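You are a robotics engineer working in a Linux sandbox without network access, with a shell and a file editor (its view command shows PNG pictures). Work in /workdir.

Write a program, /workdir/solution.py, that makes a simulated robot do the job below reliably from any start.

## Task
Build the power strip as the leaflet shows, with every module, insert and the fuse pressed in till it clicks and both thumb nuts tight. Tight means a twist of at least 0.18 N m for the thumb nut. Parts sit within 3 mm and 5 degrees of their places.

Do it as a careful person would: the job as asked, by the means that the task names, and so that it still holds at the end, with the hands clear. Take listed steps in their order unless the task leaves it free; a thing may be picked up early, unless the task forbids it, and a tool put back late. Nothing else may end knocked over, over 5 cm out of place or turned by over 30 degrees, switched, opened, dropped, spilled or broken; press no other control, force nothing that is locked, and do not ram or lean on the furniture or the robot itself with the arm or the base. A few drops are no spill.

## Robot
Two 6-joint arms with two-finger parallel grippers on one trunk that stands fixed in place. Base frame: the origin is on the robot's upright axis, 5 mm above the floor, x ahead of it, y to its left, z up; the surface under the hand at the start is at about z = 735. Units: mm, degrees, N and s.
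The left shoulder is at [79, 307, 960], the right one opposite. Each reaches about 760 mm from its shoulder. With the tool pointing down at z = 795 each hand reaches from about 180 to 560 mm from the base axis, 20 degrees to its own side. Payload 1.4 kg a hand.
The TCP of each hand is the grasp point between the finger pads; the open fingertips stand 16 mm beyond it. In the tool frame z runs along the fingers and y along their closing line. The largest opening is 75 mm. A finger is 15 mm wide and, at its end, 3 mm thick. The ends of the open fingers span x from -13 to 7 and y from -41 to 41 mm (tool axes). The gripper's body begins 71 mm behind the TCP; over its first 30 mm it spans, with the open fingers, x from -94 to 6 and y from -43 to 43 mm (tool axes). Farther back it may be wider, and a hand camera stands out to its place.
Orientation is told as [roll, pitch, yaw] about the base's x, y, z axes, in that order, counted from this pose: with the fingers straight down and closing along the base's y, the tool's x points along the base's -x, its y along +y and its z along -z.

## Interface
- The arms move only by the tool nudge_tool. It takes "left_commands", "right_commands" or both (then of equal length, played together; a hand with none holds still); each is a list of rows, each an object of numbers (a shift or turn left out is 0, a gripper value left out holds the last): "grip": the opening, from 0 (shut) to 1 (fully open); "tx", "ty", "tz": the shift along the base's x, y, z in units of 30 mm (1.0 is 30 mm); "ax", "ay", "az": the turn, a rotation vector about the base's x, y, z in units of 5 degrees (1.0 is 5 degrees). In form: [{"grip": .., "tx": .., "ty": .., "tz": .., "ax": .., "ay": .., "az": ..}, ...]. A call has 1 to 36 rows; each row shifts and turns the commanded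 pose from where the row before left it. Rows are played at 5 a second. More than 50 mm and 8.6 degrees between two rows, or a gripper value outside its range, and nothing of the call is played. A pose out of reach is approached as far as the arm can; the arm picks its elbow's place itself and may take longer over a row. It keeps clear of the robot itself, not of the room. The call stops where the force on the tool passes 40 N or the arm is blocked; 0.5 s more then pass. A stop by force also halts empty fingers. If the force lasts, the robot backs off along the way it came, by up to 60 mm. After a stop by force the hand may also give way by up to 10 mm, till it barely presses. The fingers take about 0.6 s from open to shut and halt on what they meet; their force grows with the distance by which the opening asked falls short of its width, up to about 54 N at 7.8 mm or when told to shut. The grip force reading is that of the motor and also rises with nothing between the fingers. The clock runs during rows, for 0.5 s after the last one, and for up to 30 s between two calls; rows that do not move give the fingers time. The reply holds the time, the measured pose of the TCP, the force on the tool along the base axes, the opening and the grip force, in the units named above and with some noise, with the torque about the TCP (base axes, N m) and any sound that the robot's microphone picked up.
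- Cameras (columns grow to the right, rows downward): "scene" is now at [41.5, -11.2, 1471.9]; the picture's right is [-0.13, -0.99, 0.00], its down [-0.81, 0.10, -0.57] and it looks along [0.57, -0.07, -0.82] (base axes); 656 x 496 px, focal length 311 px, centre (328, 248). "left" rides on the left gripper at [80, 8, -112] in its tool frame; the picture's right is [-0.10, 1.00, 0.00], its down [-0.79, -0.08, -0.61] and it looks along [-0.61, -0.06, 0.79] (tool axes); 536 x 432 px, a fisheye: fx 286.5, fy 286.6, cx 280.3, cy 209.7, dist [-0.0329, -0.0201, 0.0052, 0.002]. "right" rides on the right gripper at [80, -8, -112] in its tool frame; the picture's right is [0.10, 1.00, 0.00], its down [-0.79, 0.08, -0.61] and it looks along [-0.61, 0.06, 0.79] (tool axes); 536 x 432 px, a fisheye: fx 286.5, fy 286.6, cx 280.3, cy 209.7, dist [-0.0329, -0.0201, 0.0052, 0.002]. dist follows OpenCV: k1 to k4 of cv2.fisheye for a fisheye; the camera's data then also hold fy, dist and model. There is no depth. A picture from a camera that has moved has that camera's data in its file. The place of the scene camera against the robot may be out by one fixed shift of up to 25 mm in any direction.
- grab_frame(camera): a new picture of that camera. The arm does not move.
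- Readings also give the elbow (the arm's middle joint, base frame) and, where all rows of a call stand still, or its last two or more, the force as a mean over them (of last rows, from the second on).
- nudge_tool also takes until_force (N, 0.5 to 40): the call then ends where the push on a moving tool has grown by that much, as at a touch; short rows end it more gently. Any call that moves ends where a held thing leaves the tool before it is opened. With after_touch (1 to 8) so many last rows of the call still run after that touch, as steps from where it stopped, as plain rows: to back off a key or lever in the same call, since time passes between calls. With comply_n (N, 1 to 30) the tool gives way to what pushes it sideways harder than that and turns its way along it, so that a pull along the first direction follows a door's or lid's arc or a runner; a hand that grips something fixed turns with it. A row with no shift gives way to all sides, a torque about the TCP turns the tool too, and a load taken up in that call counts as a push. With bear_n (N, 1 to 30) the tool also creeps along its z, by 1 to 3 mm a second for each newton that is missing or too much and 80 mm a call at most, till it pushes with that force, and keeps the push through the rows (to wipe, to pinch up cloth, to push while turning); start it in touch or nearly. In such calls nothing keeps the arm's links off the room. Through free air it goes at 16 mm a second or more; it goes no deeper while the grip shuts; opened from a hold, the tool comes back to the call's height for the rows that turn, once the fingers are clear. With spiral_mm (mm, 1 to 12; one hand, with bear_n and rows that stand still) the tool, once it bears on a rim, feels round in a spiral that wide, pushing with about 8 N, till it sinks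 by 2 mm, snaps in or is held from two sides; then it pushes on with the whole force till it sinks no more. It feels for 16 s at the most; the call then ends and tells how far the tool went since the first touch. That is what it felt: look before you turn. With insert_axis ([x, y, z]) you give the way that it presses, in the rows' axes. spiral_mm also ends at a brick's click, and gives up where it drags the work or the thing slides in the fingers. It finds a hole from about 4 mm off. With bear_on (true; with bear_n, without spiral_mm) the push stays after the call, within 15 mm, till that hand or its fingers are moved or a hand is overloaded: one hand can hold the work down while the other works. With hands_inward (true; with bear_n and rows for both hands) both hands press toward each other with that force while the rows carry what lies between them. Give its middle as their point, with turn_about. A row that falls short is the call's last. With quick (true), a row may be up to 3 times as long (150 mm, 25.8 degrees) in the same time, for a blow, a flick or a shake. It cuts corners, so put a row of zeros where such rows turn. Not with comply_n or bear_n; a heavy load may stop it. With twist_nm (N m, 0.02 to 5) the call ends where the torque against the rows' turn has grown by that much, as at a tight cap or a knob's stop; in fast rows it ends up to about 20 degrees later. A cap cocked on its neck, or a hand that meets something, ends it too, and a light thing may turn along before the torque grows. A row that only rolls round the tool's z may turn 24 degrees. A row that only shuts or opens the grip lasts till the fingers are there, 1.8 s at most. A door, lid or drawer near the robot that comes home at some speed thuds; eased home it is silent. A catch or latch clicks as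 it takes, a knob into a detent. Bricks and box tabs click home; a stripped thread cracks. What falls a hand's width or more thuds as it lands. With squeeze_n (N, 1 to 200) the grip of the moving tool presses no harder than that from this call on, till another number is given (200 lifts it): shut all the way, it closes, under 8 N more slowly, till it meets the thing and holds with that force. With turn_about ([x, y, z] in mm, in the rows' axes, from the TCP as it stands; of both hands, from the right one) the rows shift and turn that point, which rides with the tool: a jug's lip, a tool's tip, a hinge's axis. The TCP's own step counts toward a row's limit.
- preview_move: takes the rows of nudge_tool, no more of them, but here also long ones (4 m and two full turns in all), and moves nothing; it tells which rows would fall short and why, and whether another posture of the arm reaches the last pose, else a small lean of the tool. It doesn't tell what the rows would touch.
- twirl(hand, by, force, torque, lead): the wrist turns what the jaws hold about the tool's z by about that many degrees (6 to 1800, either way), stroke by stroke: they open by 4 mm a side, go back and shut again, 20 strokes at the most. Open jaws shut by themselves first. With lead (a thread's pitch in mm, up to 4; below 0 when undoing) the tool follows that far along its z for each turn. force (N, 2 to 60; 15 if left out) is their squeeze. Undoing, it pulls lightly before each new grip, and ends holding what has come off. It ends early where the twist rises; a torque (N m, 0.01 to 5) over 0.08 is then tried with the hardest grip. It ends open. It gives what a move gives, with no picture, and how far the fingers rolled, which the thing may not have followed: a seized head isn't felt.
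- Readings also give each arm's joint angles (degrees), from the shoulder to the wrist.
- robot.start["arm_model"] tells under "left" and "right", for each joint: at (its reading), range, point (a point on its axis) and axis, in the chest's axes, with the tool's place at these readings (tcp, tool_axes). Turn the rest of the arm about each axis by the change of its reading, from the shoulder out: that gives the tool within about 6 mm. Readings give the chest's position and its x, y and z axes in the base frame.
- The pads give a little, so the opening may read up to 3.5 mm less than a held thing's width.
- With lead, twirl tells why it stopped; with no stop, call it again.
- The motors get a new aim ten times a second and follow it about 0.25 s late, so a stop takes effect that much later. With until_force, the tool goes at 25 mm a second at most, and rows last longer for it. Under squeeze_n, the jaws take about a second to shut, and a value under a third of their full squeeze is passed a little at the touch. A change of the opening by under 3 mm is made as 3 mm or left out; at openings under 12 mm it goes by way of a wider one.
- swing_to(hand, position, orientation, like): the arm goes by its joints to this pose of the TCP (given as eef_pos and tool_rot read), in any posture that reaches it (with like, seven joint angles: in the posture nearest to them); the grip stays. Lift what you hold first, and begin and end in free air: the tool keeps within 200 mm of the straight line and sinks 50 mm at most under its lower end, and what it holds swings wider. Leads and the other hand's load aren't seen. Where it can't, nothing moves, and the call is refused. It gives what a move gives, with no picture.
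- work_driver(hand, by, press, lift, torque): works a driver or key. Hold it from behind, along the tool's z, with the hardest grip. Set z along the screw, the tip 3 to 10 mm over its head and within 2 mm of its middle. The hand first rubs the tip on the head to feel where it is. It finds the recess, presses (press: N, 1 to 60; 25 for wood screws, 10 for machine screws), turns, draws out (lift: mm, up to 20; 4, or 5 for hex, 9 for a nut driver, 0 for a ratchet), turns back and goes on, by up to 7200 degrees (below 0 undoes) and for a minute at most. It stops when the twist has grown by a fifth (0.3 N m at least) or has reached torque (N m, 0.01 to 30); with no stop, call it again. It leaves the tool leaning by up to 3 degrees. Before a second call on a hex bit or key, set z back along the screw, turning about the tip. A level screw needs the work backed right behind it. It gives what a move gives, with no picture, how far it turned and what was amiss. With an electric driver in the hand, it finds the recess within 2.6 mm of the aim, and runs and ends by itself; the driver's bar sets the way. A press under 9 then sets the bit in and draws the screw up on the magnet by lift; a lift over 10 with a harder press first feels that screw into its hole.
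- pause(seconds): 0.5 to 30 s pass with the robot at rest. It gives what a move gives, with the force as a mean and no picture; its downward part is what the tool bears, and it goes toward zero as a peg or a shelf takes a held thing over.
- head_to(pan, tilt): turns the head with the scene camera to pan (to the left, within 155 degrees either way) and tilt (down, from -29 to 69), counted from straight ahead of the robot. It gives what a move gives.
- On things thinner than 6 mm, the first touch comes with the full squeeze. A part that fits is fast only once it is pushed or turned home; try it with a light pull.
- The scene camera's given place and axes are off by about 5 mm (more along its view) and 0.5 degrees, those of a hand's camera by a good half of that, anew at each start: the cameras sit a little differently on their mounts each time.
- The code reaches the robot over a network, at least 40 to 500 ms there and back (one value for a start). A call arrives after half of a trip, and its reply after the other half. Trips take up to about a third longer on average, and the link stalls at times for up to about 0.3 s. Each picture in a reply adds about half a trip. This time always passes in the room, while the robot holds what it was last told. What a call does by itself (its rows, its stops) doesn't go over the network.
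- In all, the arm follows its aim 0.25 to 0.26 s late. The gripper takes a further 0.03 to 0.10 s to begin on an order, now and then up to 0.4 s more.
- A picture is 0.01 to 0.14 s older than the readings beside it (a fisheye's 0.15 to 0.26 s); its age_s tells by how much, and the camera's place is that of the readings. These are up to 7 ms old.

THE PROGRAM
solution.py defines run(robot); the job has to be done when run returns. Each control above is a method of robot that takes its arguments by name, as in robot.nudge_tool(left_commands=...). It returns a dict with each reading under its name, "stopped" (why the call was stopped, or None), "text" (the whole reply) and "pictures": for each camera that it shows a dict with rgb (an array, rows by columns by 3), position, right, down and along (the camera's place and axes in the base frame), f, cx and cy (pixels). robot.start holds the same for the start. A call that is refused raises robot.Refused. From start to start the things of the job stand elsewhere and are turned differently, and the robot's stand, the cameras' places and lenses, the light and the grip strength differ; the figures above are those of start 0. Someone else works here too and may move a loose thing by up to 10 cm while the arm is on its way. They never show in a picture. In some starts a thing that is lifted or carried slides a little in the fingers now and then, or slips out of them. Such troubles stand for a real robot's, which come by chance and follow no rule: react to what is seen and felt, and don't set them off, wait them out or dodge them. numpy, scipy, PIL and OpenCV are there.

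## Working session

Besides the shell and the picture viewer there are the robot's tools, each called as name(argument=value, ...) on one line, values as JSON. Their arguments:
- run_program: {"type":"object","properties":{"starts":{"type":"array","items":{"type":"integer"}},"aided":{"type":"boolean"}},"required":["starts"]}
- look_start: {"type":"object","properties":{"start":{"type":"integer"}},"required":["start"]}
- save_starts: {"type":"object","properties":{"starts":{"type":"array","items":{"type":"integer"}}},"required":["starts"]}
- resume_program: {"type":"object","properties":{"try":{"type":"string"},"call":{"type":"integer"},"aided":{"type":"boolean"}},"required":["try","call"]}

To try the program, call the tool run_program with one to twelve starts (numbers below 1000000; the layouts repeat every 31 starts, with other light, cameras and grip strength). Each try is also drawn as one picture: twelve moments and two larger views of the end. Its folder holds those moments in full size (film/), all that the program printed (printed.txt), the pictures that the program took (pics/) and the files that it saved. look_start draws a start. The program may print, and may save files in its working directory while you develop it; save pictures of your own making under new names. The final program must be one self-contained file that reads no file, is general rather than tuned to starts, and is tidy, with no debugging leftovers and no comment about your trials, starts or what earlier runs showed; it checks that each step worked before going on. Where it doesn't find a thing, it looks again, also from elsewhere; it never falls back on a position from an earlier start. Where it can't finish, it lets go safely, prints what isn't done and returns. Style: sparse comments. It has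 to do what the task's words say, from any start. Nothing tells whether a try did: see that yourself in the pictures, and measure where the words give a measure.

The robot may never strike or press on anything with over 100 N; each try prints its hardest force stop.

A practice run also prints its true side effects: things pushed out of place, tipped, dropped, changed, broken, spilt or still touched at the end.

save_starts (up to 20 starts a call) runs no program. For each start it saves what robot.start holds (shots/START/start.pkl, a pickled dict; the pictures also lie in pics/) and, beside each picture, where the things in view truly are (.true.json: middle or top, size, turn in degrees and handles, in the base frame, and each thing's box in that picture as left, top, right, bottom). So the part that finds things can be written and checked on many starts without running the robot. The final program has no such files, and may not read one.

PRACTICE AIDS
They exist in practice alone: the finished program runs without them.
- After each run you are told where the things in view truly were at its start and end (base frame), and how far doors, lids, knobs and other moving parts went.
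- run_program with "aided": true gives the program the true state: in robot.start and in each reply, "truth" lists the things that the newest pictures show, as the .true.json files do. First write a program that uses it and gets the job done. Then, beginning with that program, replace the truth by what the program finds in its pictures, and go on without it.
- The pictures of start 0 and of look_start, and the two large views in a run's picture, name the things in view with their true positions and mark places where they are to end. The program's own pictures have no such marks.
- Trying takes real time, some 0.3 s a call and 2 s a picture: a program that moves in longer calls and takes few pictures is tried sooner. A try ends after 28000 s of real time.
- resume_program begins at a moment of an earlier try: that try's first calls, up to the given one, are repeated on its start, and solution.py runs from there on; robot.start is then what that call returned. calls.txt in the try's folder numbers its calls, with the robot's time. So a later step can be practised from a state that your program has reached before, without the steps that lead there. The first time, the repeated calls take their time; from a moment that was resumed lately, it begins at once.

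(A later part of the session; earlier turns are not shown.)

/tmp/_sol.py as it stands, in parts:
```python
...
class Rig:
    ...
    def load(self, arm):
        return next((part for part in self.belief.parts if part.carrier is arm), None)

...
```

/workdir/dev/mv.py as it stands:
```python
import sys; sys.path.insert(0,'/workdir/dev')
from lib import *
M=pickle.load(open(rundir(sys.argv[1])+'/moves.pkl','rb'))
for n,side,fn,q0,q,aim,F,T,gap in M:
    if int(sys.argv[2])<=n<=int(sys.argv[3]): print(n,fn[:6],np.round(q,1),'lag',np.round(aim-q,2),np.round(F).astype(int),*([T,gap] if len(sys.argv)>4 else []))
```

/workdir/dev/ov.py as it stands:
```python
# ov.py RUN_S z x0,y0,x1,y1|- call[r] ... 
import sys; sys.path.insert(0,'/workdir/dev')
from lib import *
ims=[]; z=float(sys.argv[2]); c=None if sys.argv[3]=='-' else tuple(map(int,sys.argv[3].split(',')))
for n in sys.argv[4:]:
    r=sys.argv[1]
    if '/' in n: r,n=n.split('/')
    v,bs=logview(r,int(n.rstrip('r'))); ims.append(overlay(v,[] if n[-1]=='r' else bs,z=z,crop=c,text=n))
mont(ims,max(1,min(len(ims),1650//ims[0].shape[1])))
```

View /tmp/a.png

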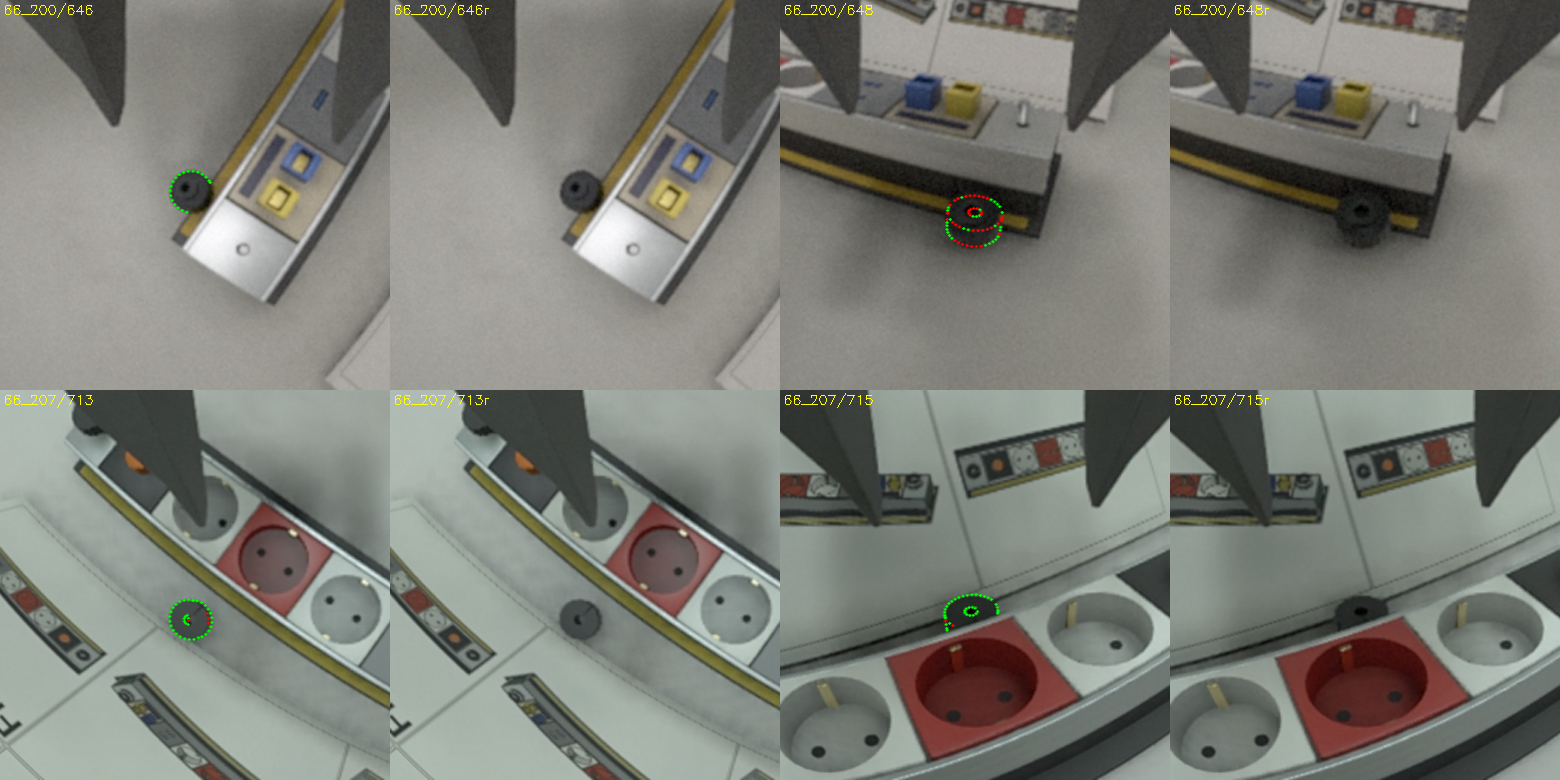

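```bash
cd /workdir && export OMP_NUM_THREADS=1 && V=1 python3 dev/lg.py 066_201 366 473 | cut -c1-1500; awk '$1>=377 && $1<=402' runs/066_start201/ident.txt | sort -k5,5nr | head -12; ls runs/066_start201/v | sort -n | awk -F. '$1>=366 && $1<=412' | tr '\n' ' '; cat src/i_rig.py
```

```text
 366 admit (0) 0 [-3.3 4.6 2.5] 0
== 366 red 1249s
366 take white right at [581 52 737] w 45.7 lean 42 -> 42 [481 16.9 743] final 10.5 @370 cha .84 626 [.7 -.1 -.5] @370 whi .30 27 BAD @370 whi .30 27 BAD
TROUBLE 370 the white isn't where it should be 370 recover @377 cha .93 136 377 seek white @380 cha .88 971 [.3 -.7 0] @382 cha .95 577 [.4 -.6 -.5] @390 cha .93 316 [-.4 1.1 .1] @392 cha .87 657 @396 cha .75 102 [-.4 -.9 .3] @398 cha .89 491 @400 cha .93 715 @400 whi .87 128 [0 -.3 .6] @402 cha .87 704 [-.8 .3 .1] @402 whi .94 135 [-.2 .1 .4] 402 fingertips (0) .6 left 16 402 fingertips (0) .4 left 8 @405 cha .88 1341 @405 whi .90 206 s1[.4 .3 -.4] 411 seek white @413 cha .88 707 [2.2 -.7 .2] @416 cha .90 755 [-.5 -.7 -.1] @424 cha .92 320 @426 cha .89 321 [.3 .4 .4] @429 cha .87 738 @433 cha .89 492 @435 cha .93 700 @435 whi .88 130 [.1 -.2 .5] @437 cha .92 732 [-.4 .8 .7] @437 whi .94 123 [.1 -.2 .5] 437 fingertips (0) .7 left 16 437 fingertips (0) .4 left 8 @440 cha .89 1481 [.6 .1 .2] @440 whi .98 77 [-.2 -.5 .3] s1[-.5 -.3 -.4] 446 seek white @448 cha .88 702 [2.7 -.3 .4] @451 cha .91 770 [.2 -.7 -.3] @459 cha .91 327 @461 cha .90 312 @465 cha .77 262 [-.7 -.1 0] @467 cha .89 365 [-.4 .3 -.1] @470 cha .91 741 @470 whi .86 122 [.8 -.3 .7] @472 cha .93 719 [-.8 .9 .8] @472 whi .94 122 [.3 -.9 .7]
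472 take white left at [488 116 743] w 49.7 lean 25.4 -> 24 [350 300 736] stage 22.8
400 white module 0.00 1.00 0.00 n40 rest0 [492.5 114.7 755.2] ('mains module', 10)
380 white module 0.11 0.90 -0.10 n33 rest90 [214.3 71.7 761.0] ('strip cover', 171)
380 white module 0.11 0.89 -0.09 n34 rest90 [213.6 71.6 760.0] ('strip cover', 171)
380 white module 0.11 0.87 -0.09 n35 rest90 [215.0 71.7 761.0] ('strip cover', 170)
380 white module 0.11 0.86 -0.11 n29 rest180 [213.2 67.1 755.4] ('strip cover', 169)
380 white module 0.11 0.85 -0.12 n33 rest90 [219.6 67.3 761.0] ('strip cover', 164)
392 white module 0.14 0.81 -0.31 n55 rest90 [536.2 -78.5 759.9] ('mains module', 8)
392 white module 0.14 0.80 -0.31 n53 rest90 [536.2 -78.5 759.9] ('mains module', 8)
392 white module 0.14 0.79 -0.31 n57 rest90 [536.2 -78.4 759.9] ('mains module', 7)
392 white module 0.14 0.78 -0.31 n58 rest90 [536.2 -78.5 760.0] ('mains module', 8)
390 white module 0.00 0.70 -0.07 n29 rest90 [319.4 -329.8 761.0] ('fuse block', 12)
380 white module 0.14 0.66 0.17 n41 rest90 [506.8 -55.5 761.0] ('mains module', 31)
370.pkl 377.pkl 380.pkl 382.pkl 386.pkl 388.pkl 390.pkl 392.pkl 396.pkl 398.pkl 400.pkl 402.pkl 405.pkl # ---------------------------------------------------------------- moving and looking

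RUN_UP = np.array([0.3, 0.5, 0.6, 0.7, 0.45, 0.45])    # degrees that each joint has to slide to arrive exactly
SIGHT = unit([-0.3, 0, 1])  # where a hand's camera sees best, in the tool frame


class Rig:
    """Moves the hands and what they hold to true poses, and keeps the belief up to date."""

    def __init__(self, robot):
        self.robot, self.arms = robot, [Arm(robot, name) for name in ("left", "right")]
        self.belief, self.channel = Belief(robot.start, self.arms), Part("channel")
        self.ground, self.parked = np.full(GRID.shape[:2], Relief.CLUTTER, np.float32), set()
        self.traces = {}        # where a missing part of each kind was last had or glimpsed
        self.fallen = set()     # the kinds of which a part has slipped from the fingers
        self.banned = []        # the grasps already tried in this step

    def tool(self, arm):
        return self.belief.tool(arm)[0]

    def listen(self):
        for arm in self.arms:
            arm.clicked = False

    def clicked(self):
        return any(arm.clicked for arm in self.arms)

    def load(self, arm):
        return next((part for part in self.belief.parts if part.carrier is arm), None)

    def boards(self, leaflet):
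        """Lumps for the leaflet's board, the wall behind it and other boards that may stand in line with it beyond the kit."""
        along = apply(inv(leaflet), [body.pose[:3, 3] for body in self.belief.bodies()])[:, 0]
        spans = [(-215, 215, 5), (-1500, min(*along, -520) - 130, 120), (max(*along, 520) + 130, 1500, 120)]
        wall = apply(leaflet @ turn(0, -LEAFLET_LEAN), [(x, y, 900) for x in (-1500, 1500) for y in (205, 900)])
        return [wall] + [apply(leaflet, [(x, y + up, z) for x in ends for up, z in ((0, front), (40, -40))])
                         for *ends, front in spans for y in range(0, 320, 15)]

    def relief(self, *without):
        lumps = []
        for part in self.belief.parts:
            body = self.belief.body(part)
            if part.kind == "leaflet":
                lumps += self.boards(body.pose)
            elif part not in without and part.carrier not in self.arms:
                lumps += [apply(body.pose, solid.corners * body.scale) for solid in body.solids]
        return Relief(self.belief.table, self.ground, lumps)

    def bulk(self, arm, gap=OPEN):
        """Points on a hand and its load, in the tool frame."""
        points, load = HAND[:, :3] + np.outer(HAND[:, 3], [0, gap / 2, 0]), self.load(arm)
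        if load:
            lattice = [np.linspace(lo, hi, 2 + int((hi - lo) / 25)) for lo, hi in zip(*self.belief.body(load).bounds())]
            points = np.r_[points, apply(load.local, list(itertools.product(*lattice)))]
        return points

    def park(self, arm):
        if arm not in self.parked:
            self.cross(arm, inverse(arm.side, shift(250, 480 * arm.side, 980) @ turn(2, 40 * arm.side) @ DOWN))
            arm.reset_aim()
            self.parked.add(arm)

    def travel(self, arm, tool, **options):
        self.park(self.arms[arm is self.arms[0]])
        self.parked.discard(arm)
        arm.bias = 0
        if options.get("gap", OPEN) < arm.gap - 3:    # the robot keeps clear of itself by the opening that it has
            arm.play(gap=options["gap"], rest=1)
        self.cross(arm, self.belief.joints(arm, tool), **options)

    def cross(self, arm, goal, **options):
        """Takes the joints to a goal in three legs that clear everything: up or back, across, and down. Loads go low."""
        relief, bulk = self.relief(), self.bulk(arm, max(arm.gap, options.get("gap", 0)))
        ceiling = relief.table + 130 if self.load(arm) else np.inf

        def stations(q):
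            pose = frames(arm.side, q)[-1]
            back = unit((shoulder(arm.side) - pose[:3, 3]) * [1, 1, 0])
            steps = np.r_[np.outer([0, 30, 60, 100, 150], UP), np.outer([50, 100, 160, 230], back) + 30 * UP]
            lifts = [q + lift * np.array([0, -1, fold, 0, 0, 0]) for lift in (8, 16, 26, 40) for fold in (0, 0.6)]
            return np.clip([*inverse(arm.side, shift(steps) @ pose), *lifts], LOWEST, HIGHEST)

        def rows(a, b):
            return np.abs((b - a) / [5, 5, 5, 7, 7, 7]).max()

        def danger(a, b, wanted):
            path = np.linspace(a, b, 2 + int(2 * rows(a, b)))
            tools = frames(arm.side, path + self.belief.error(arm, path)[0])[-1]
            lack = np.clip(wanted - relief.clearance(tools, bulk), 0, wanted + 25) / 10
            return (2 * lack ** 3 + np.maximum(tools[:, 2, 3] - ceiling, 0) / 50).mean() * rows(a, b)

        start, goal = arm.q, np.clip(goal, LOWEST, HIGHEST)
        ups, downs = ([(rows(end, q) + danger(end, q, 0), q) for q in stations(end)] for end in (start, goal))
        best = np.inf, None
        for cost, a, b in sorted(((up + down + rows(a, b), a, b) for up, a in ups for down, b in downs), key=lambda way: way[0]):
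            if cost < best[0]:
                best = min(best, (cost + danger(a, b, 20), (start, a, b, goal)), key=lambda way: way[0])
        legs = [np.linspace(a, b, 1 + int(rows(a, b) + 0.99))[:-1] for a, b in zip(best[1], best[1][1:])]
        arm.follow(np.concatenate([[start], np.concatenate(legs)[1:], [goal]]), **options)

    def glide(self, arm, tool, stride=8, **options):
        """Goes straight to a true tool pose."""
        here = self.tool(arm)
        arm.follow(np.array([self.belief.joints(arm, pose) for pose in (here, *line(here, tool, stride))]), **options)

    def run_up(self, arm, tools):
        """Aims that lead along true tool poses, after three that set all the joints sliding, which makes them exact."""
        first, next_ = (self.belief.joints(arm, tool) for tool in tools[:5:4])
        run, lag = np.copysign([RUN_UP, drag(arm.side, first)], next_ - first)
        path = np.array([self.belief.joints(arm, tool, lag) for tool in tools]) + arm.bias
        return np.r_[path[0] + [-run - lag, -run - lag, lag - run], path + lag]

    def correct(self, arm, tool):
        """Learns to aim better from how the tool has missed a pose; not by much, as something may be in its way."""
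        miss = self.belief.joints(arm, tool) - self.belief.joints(arm, self.tool(arm))
        bias = arm.bias + miss * (0.35 if np.any(arm.bias) else 0.7)
        arm.bias = bias / max(1, norm(jacobian(arm.side, arm.q, 12 * UP)[:3] @ bias) / 5)

    def settle(self, arm, tool, tolerances, frame, tries, back=UP):
        """Comes down onto a pose, again till a frame on the tool is within these tolerances."""
        for _ in range(tries):
            if (np.abs(offset(self.tool(arm) @ frame, tool @ frame)) < tolerances).all():
                break
            arm.play(self.run_up(arm, shift(np.outer(range(16, -1, -4), back)) @ tool))
            self.correct(arm, tool)

    def bear(self, arm, tools, point, forces):
        """Aims at one true tool pose after the other while it pushes at a point of the tool."""
        aims = [arm.aim]
        for tool, force in zip(tools, np.broadcast_to(forces, (len(tools), 3))):
            ahead = strain(arm.side, inverse(arm.side, tool), point, force)
            ahead += np.clip(3 * ahead, *np.outer([-1, 1], drag(arm.side, arm.q)))
            aim = self.belief.joints(arm, tool, ahead) + ahead
            aims += list(np.linspace(aims[-1], aim, 3 + int(np.abs((aim - aims[-1]) / [1.5, 1.5, 1.5, 9, 9, 1.5]).max()))[1:])
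        arm.play(aims[1:])

    def picture(self, arm=None):
        camera = arm.name if arm else "scene"
        view = View(self.robot.grab_frame(camera=camera)["pictures"][camera], arm)
        if arm:
            self.belief.age(arm)
        return view

    def viewpoint(self, arm, points, distance, tried=(), directions=(-UP,)):
        """A tool pose that views some points along one of these directions, unlike those already tried; and its cost."""
        tools = np.array([turn(2, yaw) @ turn(1, tilt) @ turn(0, roll) @ DOWN for yaw in range(-180, 180, 15)
                          for tilt in range(-60, 41, 10) for roll in (-20, 0, 20)])
        middle = np.mean(points, axis=0)
        tools = shift(middle) @ tools @ shift(-self.belief.mounts[arm][:3, 3] - distance * SIGHT)
        q, rays = inverse(arm.side, tools), (points - middle) @ tools[:, :3, :3] + distance * SIGHT
        hidden = (np.abs(rays[..., :2] / rays[..., 2:] + [0.28, 0]) > [0.3, 0.75]).any(-1).mean(1)
        cost = 8 * (1 - (tools[:, :3, :3] @ SIGHT @ np.transpose(directions)).max(1)) + 3 * hidden
        cost += 6 * (off_trunk(np.linspace(middle, middle - distance * tools[:, :3, :3] @ SIGHT, 15, axis=1)) < 15)
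        cost += (np.abs(q - arm.q).max(1) + np.abs(q[:, 4:]).sum(1)) / 300
        cost += pinch(np.minimum(room_of(q), room_of(self.belief.readings(arm, q))), 1, 6)
        cost += pinch(q[:, 2], 0, 90) + pinch(self.relief().clearance(tools, self.bulk(arm)), 5, 30)
        for other in tried:
            cost += 2 * np.exp(np.einsum("iab,ab->i", tools[:, :3, :3], other[:3, :3]) - 3) ** 3
        return tools[cost.argmin()], cost.min()
```

```bash
cd /workdir && export OMP_NUM_THREADS=1 && python3 dev/ov.py 66_201 1 - 380r 382r 392r 400 402 472; awk '$1>=380 && $1<=392' runs/066_start201/ident.txt | grep "mains" | head -50
```

```text
380 white module 0.14 0.45 0.00 n31 rest0 [518.3 -77.0 755.4] ('mains module', 17)
380 white module 0.14 0.66 0.17 n41 rest90 [506.8 -55.5 761.0] ('mains module', 31)
380 white module 0.14 0.64 0.10 n70 rest180 [510.1 -17.2 755.4] ('mains module', 60)
380 white module 0.00 0.30 0.00 n35 rest90 [549.0 84.4 761.0] ('mains module', 67)
380 white module 0.00 0.30 0.00 n35 rest90 [549.0 84.3 761.0] ('mains module', 67)
380 white module 0.00 0.31 0.00 n35 rest90 [549.0 84.3 761.0] ('mains module', 67)
380 white module 0.00 0.30 0.00 n35 rest90 [549.0 84.4 761.0] ('mains module', 67)
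380 white module 0.00 0.25 0.00 n25 rest180 [552.2 60.0 755.4] ('mains module', 70)
382 white module 0.00 0.33 0.00 n43 rest90 [550.7 79.4 761.0] ('mains module', 67)
382 white module 0.00 0.24 0.00 n36 rest90 [547.0 87.5 761.0] ('mains module', 65)
382 white module 0.00 0.18 0.00 n38 rest90 [549.4 81.3 761.0] ('mains module', 66)
382 white module 0.00 0.40 0.00 n44 rest90 [546.5 82.6 761.0] ('mains module', 64)
382 white module 0.00 0.23 0.00 n45 rest180 [547.4 82.2 755.4] ('mains module', 65)
392 white module 0.20 0.57 0.55 n60 rest90 [535.6 -16.7 761.0] ('mains module', 55)
392 white module 0.20 0.57 0.53 n59 rest90 [535.8 -15.1 760.0] ('mains module', 57)
392 white module 0.20 0.54 0.53 n54 rest90 [533.7 -35.1 761.0] ('mains module', 37)
392 white module 0.20 0.57 0.52 n59 rest90 [535.8 -15.0 760.0] ('mains module', 57)
392 white module 0.20 0.53 0.47 n61 rest180 [540.4 -14.2 755.4] ('mains module', 59)
392 white module 0.14 0.25 0.00 n131 rest0 [516.4 -89.0 755.4] ('mains module', 25)
392 white module 0.14 0.78 -0.31 n58 rest90 [536.2 -78.5 760.0] ('mains module', 8)
392 white module 0.14 0.79 -0.31 n57 rest90 [536.2 -78.4 759.9] ('mains module', 7)
392 white module 0.14 0.80 -0.31 n53 rest90 [536.2 -78.5 759.9] ('mains module', 8)
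392 white module 0.14 0.81 -0.31 n55 rest90 [536.2 -78.5 759.9] ('mains module', 8)
392 white module 0.14 0.55 0.04 n44 rest180 [539.6 -78.7 755.4] ('mains module', 11)
392 white module 0.00 0.36 0.00 n123 rest0 [544.5 -93.1 755.4] ('mains module', 25)
392 white module 0.00 0.36 0.00 n49 rest90 [541.6 -79.9 760.0] ('mains module', 12)
392 white module 0.00 0.34 0.00 n41 rest90 [542.3 -83.7 760.0] ('mains module', 15)
392 white module 0.00 0.40 0.00 n52 rest90 [541.0 -79.9 760.0] ('mains module', 11)
392 white module 0.00 0.57 -0.22 n49 rest90 [539.5 -78.5 760.0] ('mains module', 9)
392 white module 0.00 0.35 0.00 n55 rest180 [541.7 -79.9 755.4] ('mains module', 13)
```

View /tmp/a.png

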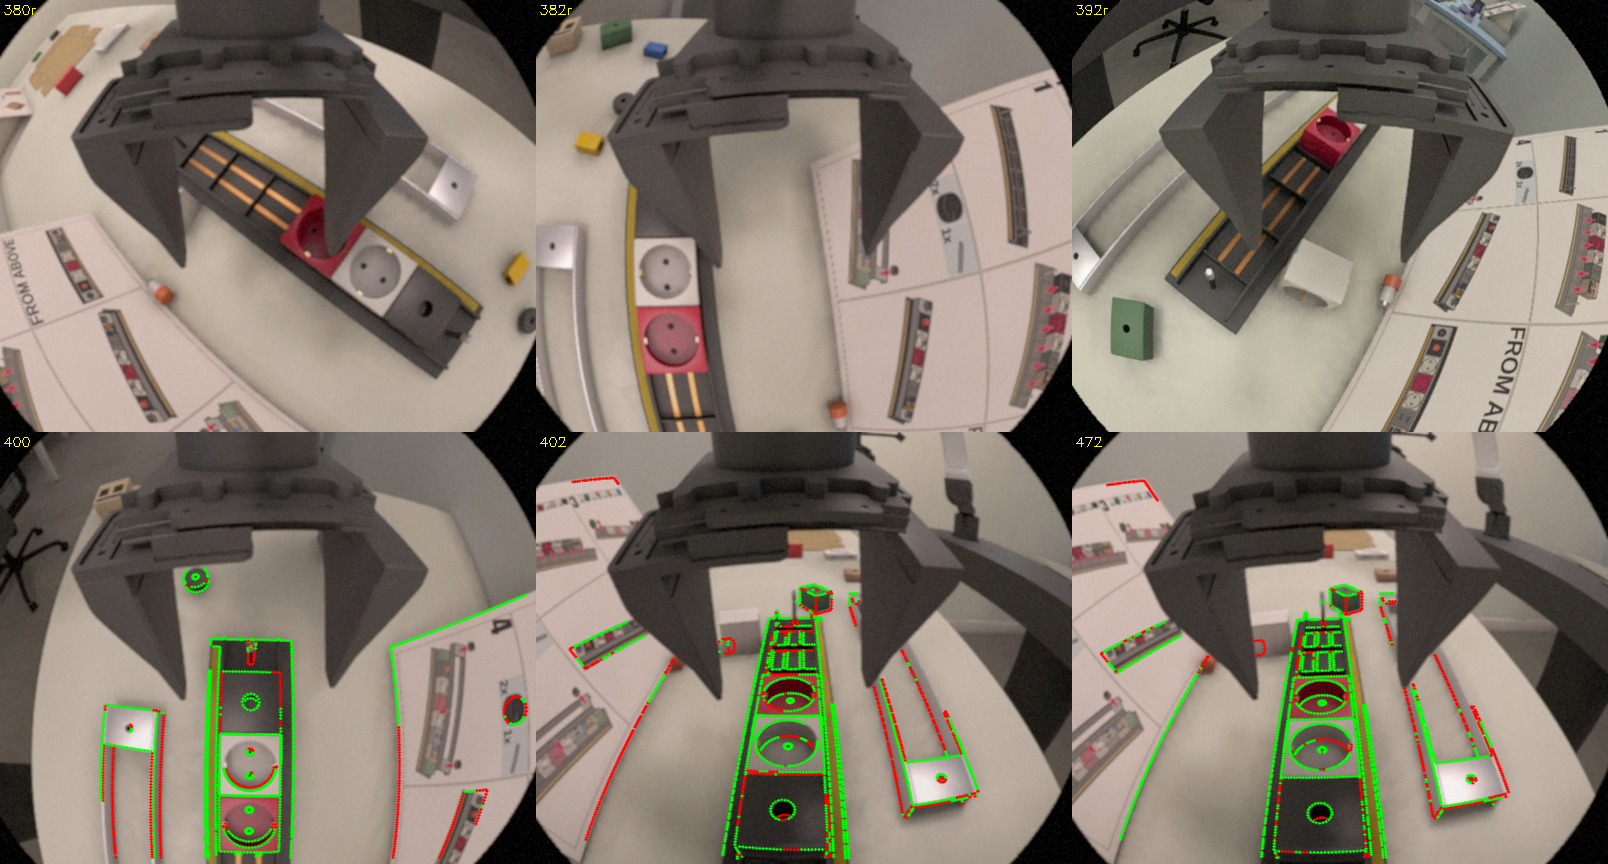

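```bash
cd /workdir && export OMP_NUM_THREADS=1 && python3 dev/lg.py 066_196 700 1000 | grep -n "cover\|TROUBLE" | cut -c1-420 | head -12; echo; python3 dev/lg.py 066_197 | grep "fuse" | cut -c1-200 | tail -14; python3 dev/mv.py 66_203 145 148; python3 dev/mv.py 66_203 157 160;  python3 dev/mv.py 66_203 170 172
```

```text
3:712 take cover right at [397 -7 736] w 48.3 lean 12 -> 12 [514 11.9 755] final 7.3 @714 cov .80 213 [3.1 0 -.5] s1[-.7 .5 .2] gap 47.5 [-.1 -.1 -.1]
4:TROUBLE 720 the right arm stopped short: stopped in row 11: INJECTED left the tool 720 recover 727 seek cover @734 cov .81 194 [-2.7 -7.2 1.2]
5:734 take cover right at [439 17.2 736] w 48.3 lean 24 -> 24 [515 12.3 755] final 16.7 @737 cha .84 731 [1 3.8 -1.4] @737 cov .75 224 [2.4 -6.4 -8.7] s2[.7 1.1 .9] gap 47.5 [2.2 .1 .1] s2[-1 -1.1 -1.1] 749L[-1.3 .3 24.6] F5[0 -.6 23.5] 753L[-.1 .5 22.8] F5[2.2 -.1 23.3] 757L[5.7 -3.5 24.6] F5[6.7 -.5 22.9] 761L[4.4 .6 23.3] F5[3.7 -1.4 17.5] F5[4.7 0 16.8] 766L[2.7 -1 20] F5[5.4 -.3 16.9] F5[5 -1 16.7] 772L[4.1 .7 1
6:TROUBLE 941 the cover doesn't find its way in 941 recover @951 cha .58 135 [.7 0 -.4] @951 cov .72 225 [-.1 1.7 -.2] s2[-.3 .8 -1] @959 cha .71 191 [1.5 .4 -.3] @959 cov .67 169 [-.3 -.5 .5]
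7:959 take cover right at [491 -228 736] w 48.3 lean 12 -> 12 [513 11.1 755] final 7.3 @961 cov .74 227 [0 -4.6 -3.2] s1[-.8 .4 -.1] gap 47.5 [-.6 -.1 -.1] @967 cha .71 409 @967 cov .54 181 BAD s2[-2 -1.3 -2.9] @971 cha .64 464 @971 cov .50 178 BAD 972L[-.2 1.6 28] F5[-3.1 .8 26.2] 976L[-1.9 .1 27.8] F5[-2.9 .3 26.5] 980L[-2.4 -.4 27.7] F5[-3 -.1 26.3] 984L[-.9 1 27.5] F5[-3.8 .5 26.3] 988L[-2.2 -.1 27.7] F5[-2.3 .5 

TROUBLE 102 the left arm stopped short: stopped in row 1: INJECTED left the tool 102 recover 109 seek fuse
113 take fuse left at [309 -165 731] w 46.2 lean 12 -> 12 [528 194 737] final 6.3 s3[-.8 1.4 -3.4] gap 45.8 [-1.7 -3 -.4] s2[-.4 .3 -.6] 130L[.3 -.6 11.7] F10[-1.6 .1 3.5] F13[-.1 -.5 2.1] *snap* F16[
== 137 fuse 348s
489 take fuse right at [625 -30.8 737] w 18 lean 27 -> 27 [363 62.1 737] stage 17.3 s1[-.7 -.9 -.8] gap 16.9 [.5 -.6 .2] s1[-.8 -2 -1.7]
505 take fuse left at [363 61.3 737] w 18 lean 51 -> -30 [529 194 763] final 8 s2[-.3 -.8 .5] gap 16.9 [0 .2 -.1]
TROUBLE 517 the left arm stopped short: stopped in row 13: INJECTED left the tool 517 recover 524 seek fuse @529 cha .70 578 529 fingertips (0) inf left 0 529 fingertips (0) 1.3 left 0 @532 fus .80 36
TROUBLE 632 the fuse isn't to be found 632 recover 639 seek fuse @681 cha .73 39
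TROUBLE 713 the fuse isn't to be found 713 recover 720 seek fuse @762 cha .74 38 [.4 -.3 .1] @773 cha .72 125 [.4 0 -.3]
TROUBLE 794 the fuse isn't to be found 794 recover 801 seek fuse @848 cha .73 74 [-.4 -.5 -.1] @854 cha .73 125
TROUBLE 875 the fuse isn't to be found 875 recover 882 seek fuse @924 cha .68 37
TROUBLE 956 the fuse isn't to be found 956 recover 963 seek fuse
TROUBLE 1041 the fuse isn't to be found FAILED fuse
== 1048 fuse 3461s @1050 blu .69 53 [-.3 .4 1.3]
== 1329 nut 4100s END 1329 4100s undone [fuse]
145 glide [ 15.3  24.3 143.1 -45.1   7.5  -2.8] lag [ 0.3   0.82 -0.58 -0.65  0.69  0.6 ] [-2  0  2]
146 settle [ 14.9  29.6 143.3 -51.    7.5  -2.7] lag [-0.17  0.65  0.09 -0.17 -0.4  -0.37] [0 0 1]
147 take [ 14.9  29.6 143.3 -50.9   7.3  -3.1] lag [-0.11  0.59  0.1  -0.26 -0.24 -0.05] [-1  1  0]
148 relax [ 14.9  29.6 143.3 -50.8   7.4  -3. ] lag [-0.04  0.02  0.01 -0.04 -0.03 -0.02] [ 0  0 -1]
157 glide [ 14.9  22.4 138.6 -33.    6.2  -2.7] lag [-0.41  0.71  0.77 -1.06 -0.62 -0.37] [0 0 2]
158 settle [ 14.6  27.4 139.7 -39.1   6.1  -2.9] lag [-0.47  0.39  0.26 -0.11 -0.72 -0.37] [-1  1  1]
159 take [ 14.3  27.3 139.6 -39.    5.8  -3. ] lag [-0.25  0.45  0.27 -0.28 -0.45 -0.22] [0 0 2]
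160 relax [ 14.6  27.3 139.7 -39.1   6.   -3. ] lag [-0.22  0.04 -0.04  0.09 -0.19 -0.08] [0 0 0]
170 settle [ 12.6  26.7 121.5  -2.6  -0.4  -8.4] lag [-0.21  0.91  0.09 -0.35 -0.26 -0.27] [0 1 2]
171 take [ 12.6  26.7 121.5  -2.8  -0.2  -8.4] lag [-0.18  0.89  0.07 -0.19 -0.42 -0.25] [-1  0  1]
172 relax [ 12.6  26.7 121.4  -2.7  -0.1  -8.5] lag [-0.06  0.06  0.05 -0.09 -0.07  0.04] [0 1 0]
```

```bash
cd /workdir && export OMP_NUM_THREADS=1 && python3 - <<'E'
import pickle
M=pickle.load(open('/workdir/runs/066_start203/moves.pkl','rb'))
print([(m[0],m[-1]) for m in M if m[2]=='take'])
E
ls runs/066_start197/v | sort -n | awk -F. '$1>=524 && $1<=632' | tr '\n' ' '; python3 dev/ov.py 66_196 1 - 734 737 745 748 961 967 66_197/527 66_197/529r 66_197/541r
```

```text
[(83, 46.8), (105, 37.2), (120, 46.8), (147, 50.7), (159, 50.0), (171, 49.3)]
524.pkl 527.pkl 529.pkl 532.pkl 540.pkl 542.pkl 544.pkl 547.pkl 555.pkl 557.pkl 561.pkl 563.pkl 565.pkl 567.pkl 569.pkl 573.pkl 575.pkl 577.pkl 581.pkl 583.pkl 585.pkl 589.pkl 591.pkl 593.pkl 595.pkl 597.pkl 599.pkl 601.pkl 604.pkl 606.pkl 608.pkl 610.pkl 612.pkl 617.pkl 620.pkl 622.pkl 624.pkl 626.pkl 628.pkl 630.pkl 632.pkl Traceback (most recent call last):
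  File "/workdir/dev/ov.py", line 8, in <module>
    v,bs=logview(r,int(n.rstrip('r'))); ims.append(overlay(v,[] if n[-1]=='r' else bs,z=z,crop=c,text=n))
         ~~~~~~~^^^^^^^^^^^^^^^^^^^^^^
  File "/workdir/dev/lib.py", line 43, in logview
    D=pickle.load(open(f'{rundir(run)}/v/{n}.pkl','rb')); D['pic']['rgb']=cv2.imdecode(D['pic']['rgb'],1); v=View(D['pic']); bs=[]
                  ~~~~^^^^^^^^^^^^^^^^^^^^^^^^^^^^^^^^^
FileNotFoundError: [Errno 2] No such file or directory: '/workdir/runs/066_start196/v/745.pkl'
```

View /tmp/a.png

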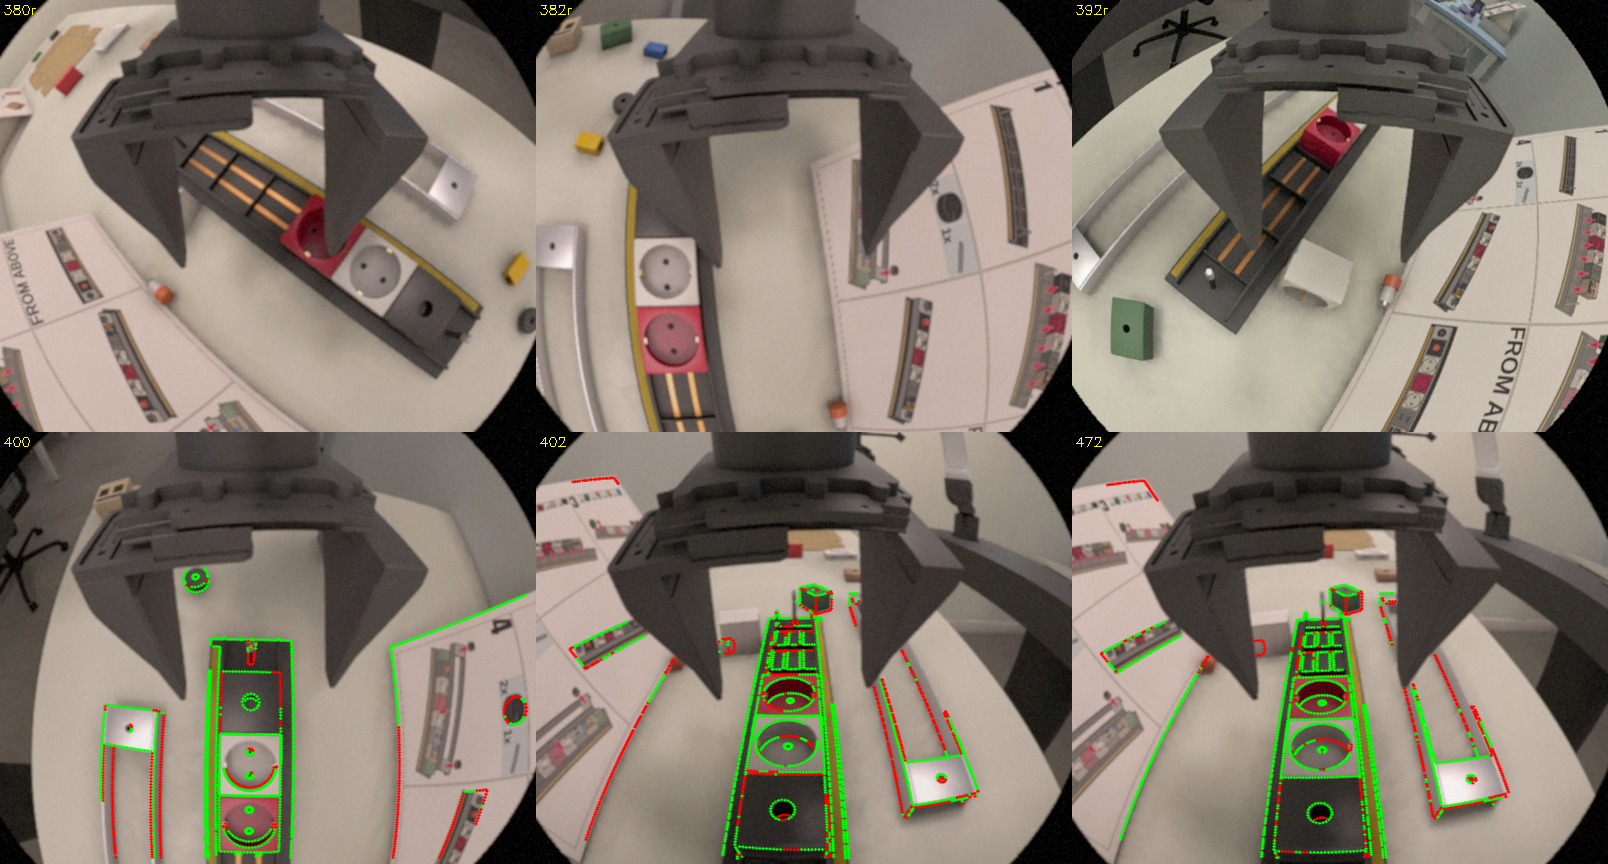

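```bash
cd /workdir && export OMP_NUM_THREADS=1 && ls runs/066_start196/v | sort -n | awk -F. '$1>=727 && $1<=972' | tr '\n' ' '; V=1 python3 dev/lg.py 066_196 734 941 | grep -o "@[0-9]* c[oh][va] [^@sL]*" | head -20 | tr '\n' ' '; python3 dev/ov.py 66_196 1 - 737 748 967 66_197/527 66_197/540r 66_197/542r && echo ok
```

```text
727.pkl 730.pkl 732.pkl 734.pkl 737.pkl 744.pkl 748.pkl 779.pkl 829.pkl 881.pkl 949.pkl 951.pkl 959.pkl 961.pkl 967.pkl 971.pkl @734 cha .85 894 [.6 -.3 0]  @734 cov .81 194 [-2.7 -7.2 1.2] @737 cha .84 731 [1 3.8 -1.4]  @737 cov .75 224 [2.4 -6.4 -8.7]  @744 cha .90 608 [-.7 .1 -.2]  @744 cov .83 280  @748 cha .90 637  @748 cov .81 277 749 @779 cha .90 635  @779 cov .52 178 BAD 780 @829 cha .95 681 [.4 -.5 -1.6]  @829 cov .82 278 [-.1 1.8 -.5] 830 @881 cha .92 600 [-.4 -.5 -.6]  @881 cov .83 269 [-.1 1.2 -.3] 882 ok
```

View /tmp/a.png

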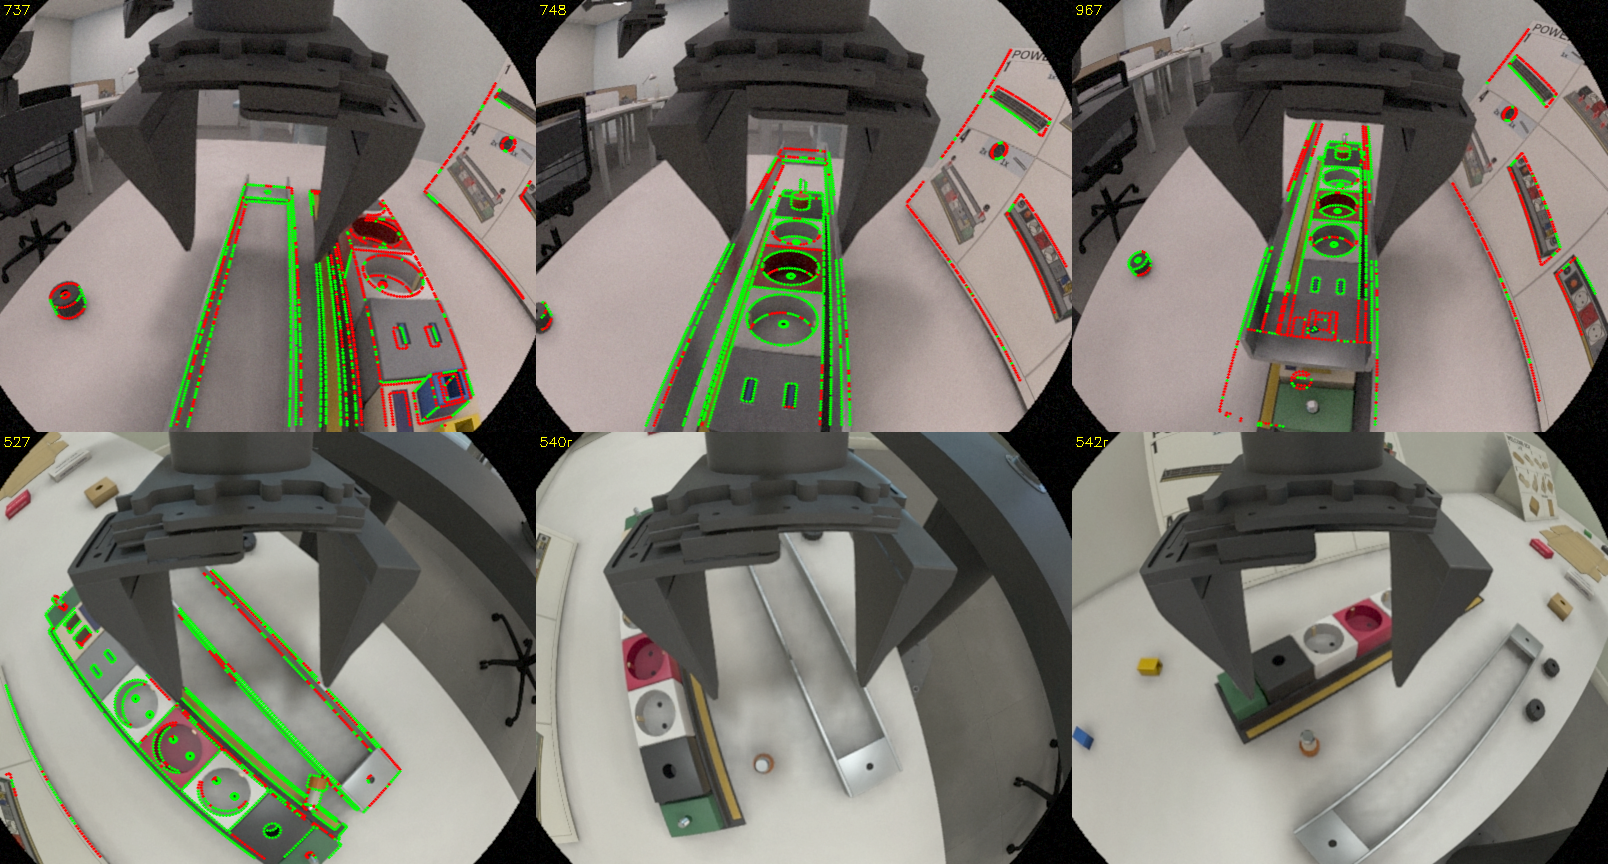

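```bash
cd /workdir && awk '$1>=540 && $1<=547' runs/066_start197/ident.txt | grep "rest180\|rest0" | head -12; cat dev/dr.py; cat dev/drop.py | head -30; ls runs | grep -c . ; ls -d runs/0{4,5,6}*/ | cut -c6-8 | uniq -c | tr '\n' ' '; df -h . | tail -1
```

```text
540 fuse 0.00 0.92 0.09 n24 rest0 [454.6 210.8 746.8] ('fuse carrier', 31)
540 fuse 0.00 0.25 0.00 n31 rest180 [445.5 221.4 747.6] ('fuse carrier', 43)
542 fuse 0.08 0.48 0.00 n28 rest0 [450.9 214.2 746.8] ('fuse carrier', 35)
542 fuse 0.08 0.88 0.40 n37 rest180 [456.4 211.1 747.6] ('fuse carrier', 29)
import sys,re; sys.path.insert(0,'/workdir/dev')
from lib import *
NAME={'fuse module':'fuse module','white module':'mains module','red module':'mains module','charger':'charger module','data module':'data module','end block':'end block','fuse':'fuse carrier','blue insert':'data insert','nut':'thumb nut'}
def scenes():
    for s in (33,36,37,43,46):
        d=rundir(f'44_{s}')
        for kind,c,n,t,st,T in pickle.load(open(d+'/drops.pkl','rb')):
            job=state(f'44_{s}/{c}'); B=job.belief; v,D=getview(d,n,job.arms); B.x,B.P,L=pickle.loads(st)
            for p,l in zip(B.parts,L): p.local=l
            B.orient(v); T=[x for x in T if x['name']==NAME[str(kind)]]
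            yield s,c,n,str(kind),job,v,t,T and min(T,key=lambda x:norm(np.array(x['centre'][:2])-t[:2]))
if __name__=='__main__':
    ims=[]; last=None
    for s,c,n,kind,job,v,t,T in scenes():
        if (s,c)==last: continue
        last=s,c; B=job.belief
        print(s,c,n,kind,T and (np.round(apply(inv(B.pose(job.channel)),T['centre'])),T['tilt'],'from trace',round(norm(np.array(T['centre'][:2])-t[:2]))))
        u=v.project(np.array([T['centre'] if T else t]))[0]; x,y=np.clip(u-90,0,[536-180,432-180]).astype(int)
        ims.append(overlay(v,[],z=1.6,crop=(x,y,x+180,y+180),text=f'{s}/{n} {kind}'))
    mont(ims,5)
def drop(job,kind,spot,rng):
    B=job.belief; part=[p for p in job.known(kind) if not p.carrier][0]
    goals=[(shift(*spot[:2],B.table+75)@turn(2,y),0) for y in rng.uniform(0,30)+np.arange(0,360,30)]
    part,target=job.fetch(kind,goals,0); arm=part.carrier
    job.travel(arm,raised(target,rng.uniform(0,30))@inv(part.local),rest=1); arm.play(gap=75,rest=4)
    job.fallen.add(kind); job.lose(part); return part
def collect(robot):
    job=begin(robot,Assembly); survey(job); B=job.belief; rng=np.random.default_rng(int(os.getcwd().split('start')[-1])); out=[]
    kinds=list(rng.permutation(["fuse module","white module","red module","charger","data module","end block"]))[:3]+[rng.choice(['fuse','blue insert','nut'])]
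    hosts=[(job.channel,-120),(job.channel,110),(job.known('cover')[0],rng.uniform(-150,150)),(job.channel,0)]
    for kind,(host,x) in zip(kinds,hosts):
        try:
            drop(job,str(kind),apply(B.pose(host),[x,rng.uniform(-45,45),0]),rng); job.recover(); checkpoint(job,'drop '+kind); c=ROBOT.n; t=job.traces[kind]; tried=[]; ns=[]
            for k in range(3):
                v=job.peer([np.r_[t[:2],B.table+25]],230,tried); B.anchor(v,job.channel); ns.append(ROBOT.n)
                out.append((kind,c,ROBOT.n,t,pickle.dumps((B.x,B.P,[p.local for p in B.parts])),list(TRUTH))); pickle.dump(out,open('drops.pkl','wb'))
        except Trouble: job.recover()
    flush_view()
def run(robot): collect(robot)
179
     12 040       1 041       1 042       1 043       6 044      12 045       1 046       1 047       1 048       1 049       1 050      12 051       1 052      12 053       1 054       1 056       1 057      12 058       2 059      12 060      12 061       1 062       1 063      12 064       1 065      10 066 /dev/vda        252G   14G   68G  17% /
```

```bash
cd /workdir && awk '$1>=540 && $1<=570' runs/066_start197/ident.txt | awk '$4>0.6' | head -30; V=1 python3 dev/lg.py 066_197 538 560 | cut -c1-600; python3 dev/ov.py 66_197 1 - 544 547 555r
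```

```text
540 fuse 0.00 0.92 0.09 n24 rest0 [454.6 210.8 746.8] ('fuse carrier', 31)
542 fuse 0.08 0.88 0.40 n37 rest180 [456.4 211.1 747.6] ('fuse carrier', 29)
555 fuse 0.06 0.76 0.18 n28 rest0 [433.7 211.3 746.8] ('fuse carrier', 7)
555 fuse 0.06 0.85 0.21 n35 rest180 [438.1 210.0 747.7] ('fuse carrier', 4)
557 fuse 0.06 0.76 0.18 n29 rest0 [433.8 208.6 746.8] ('fuse carrier', 5)
557 fuse 0.06 0.94 0.21 n33 rest180 [438.0 209.8 747.6] ('fuse carrier', 4)
563 fuse 0.06 0.75 0.25 n24 rest0 [443.4 209.8 746.8] ('fuse carrier', 7)
563 fuse 0.06 0.87 0.29 n36 rest180 [437.7 210.3 747.6] ('fuse carrier', 5)
567 fuse 0.07 0.79 0.19 n32 rest81 [434.1 216.9 739.5] ('fuse carrier', 15)
567 fuse 0.07 0.65 0.17 n30 rest0 [442.9 199.8 746.8] ('fuse carrier', 8)
567 fuse 0.07 0.92 0.20 n37 rest180 [437.7 210.4 747.6] ('fuse carrier', 5)
 538 seek fuse @540 cha .88 613 [-.6 -.3 0] @542 cha .87 569 @542 fus .88 33 @544 cha .80 571 @544 fus .88 45 544 fingertips (0) .5 left -8 544 fingertips (0) 0 left 0 @547 cha .82 733 [-.1 -.7 -.1] @547 fus .77 33 s1[-.6 -1.1 -.5] 553 seek fuse @555 cha .85 578 [-.2 -.5 0] @557 cha .84 836
```

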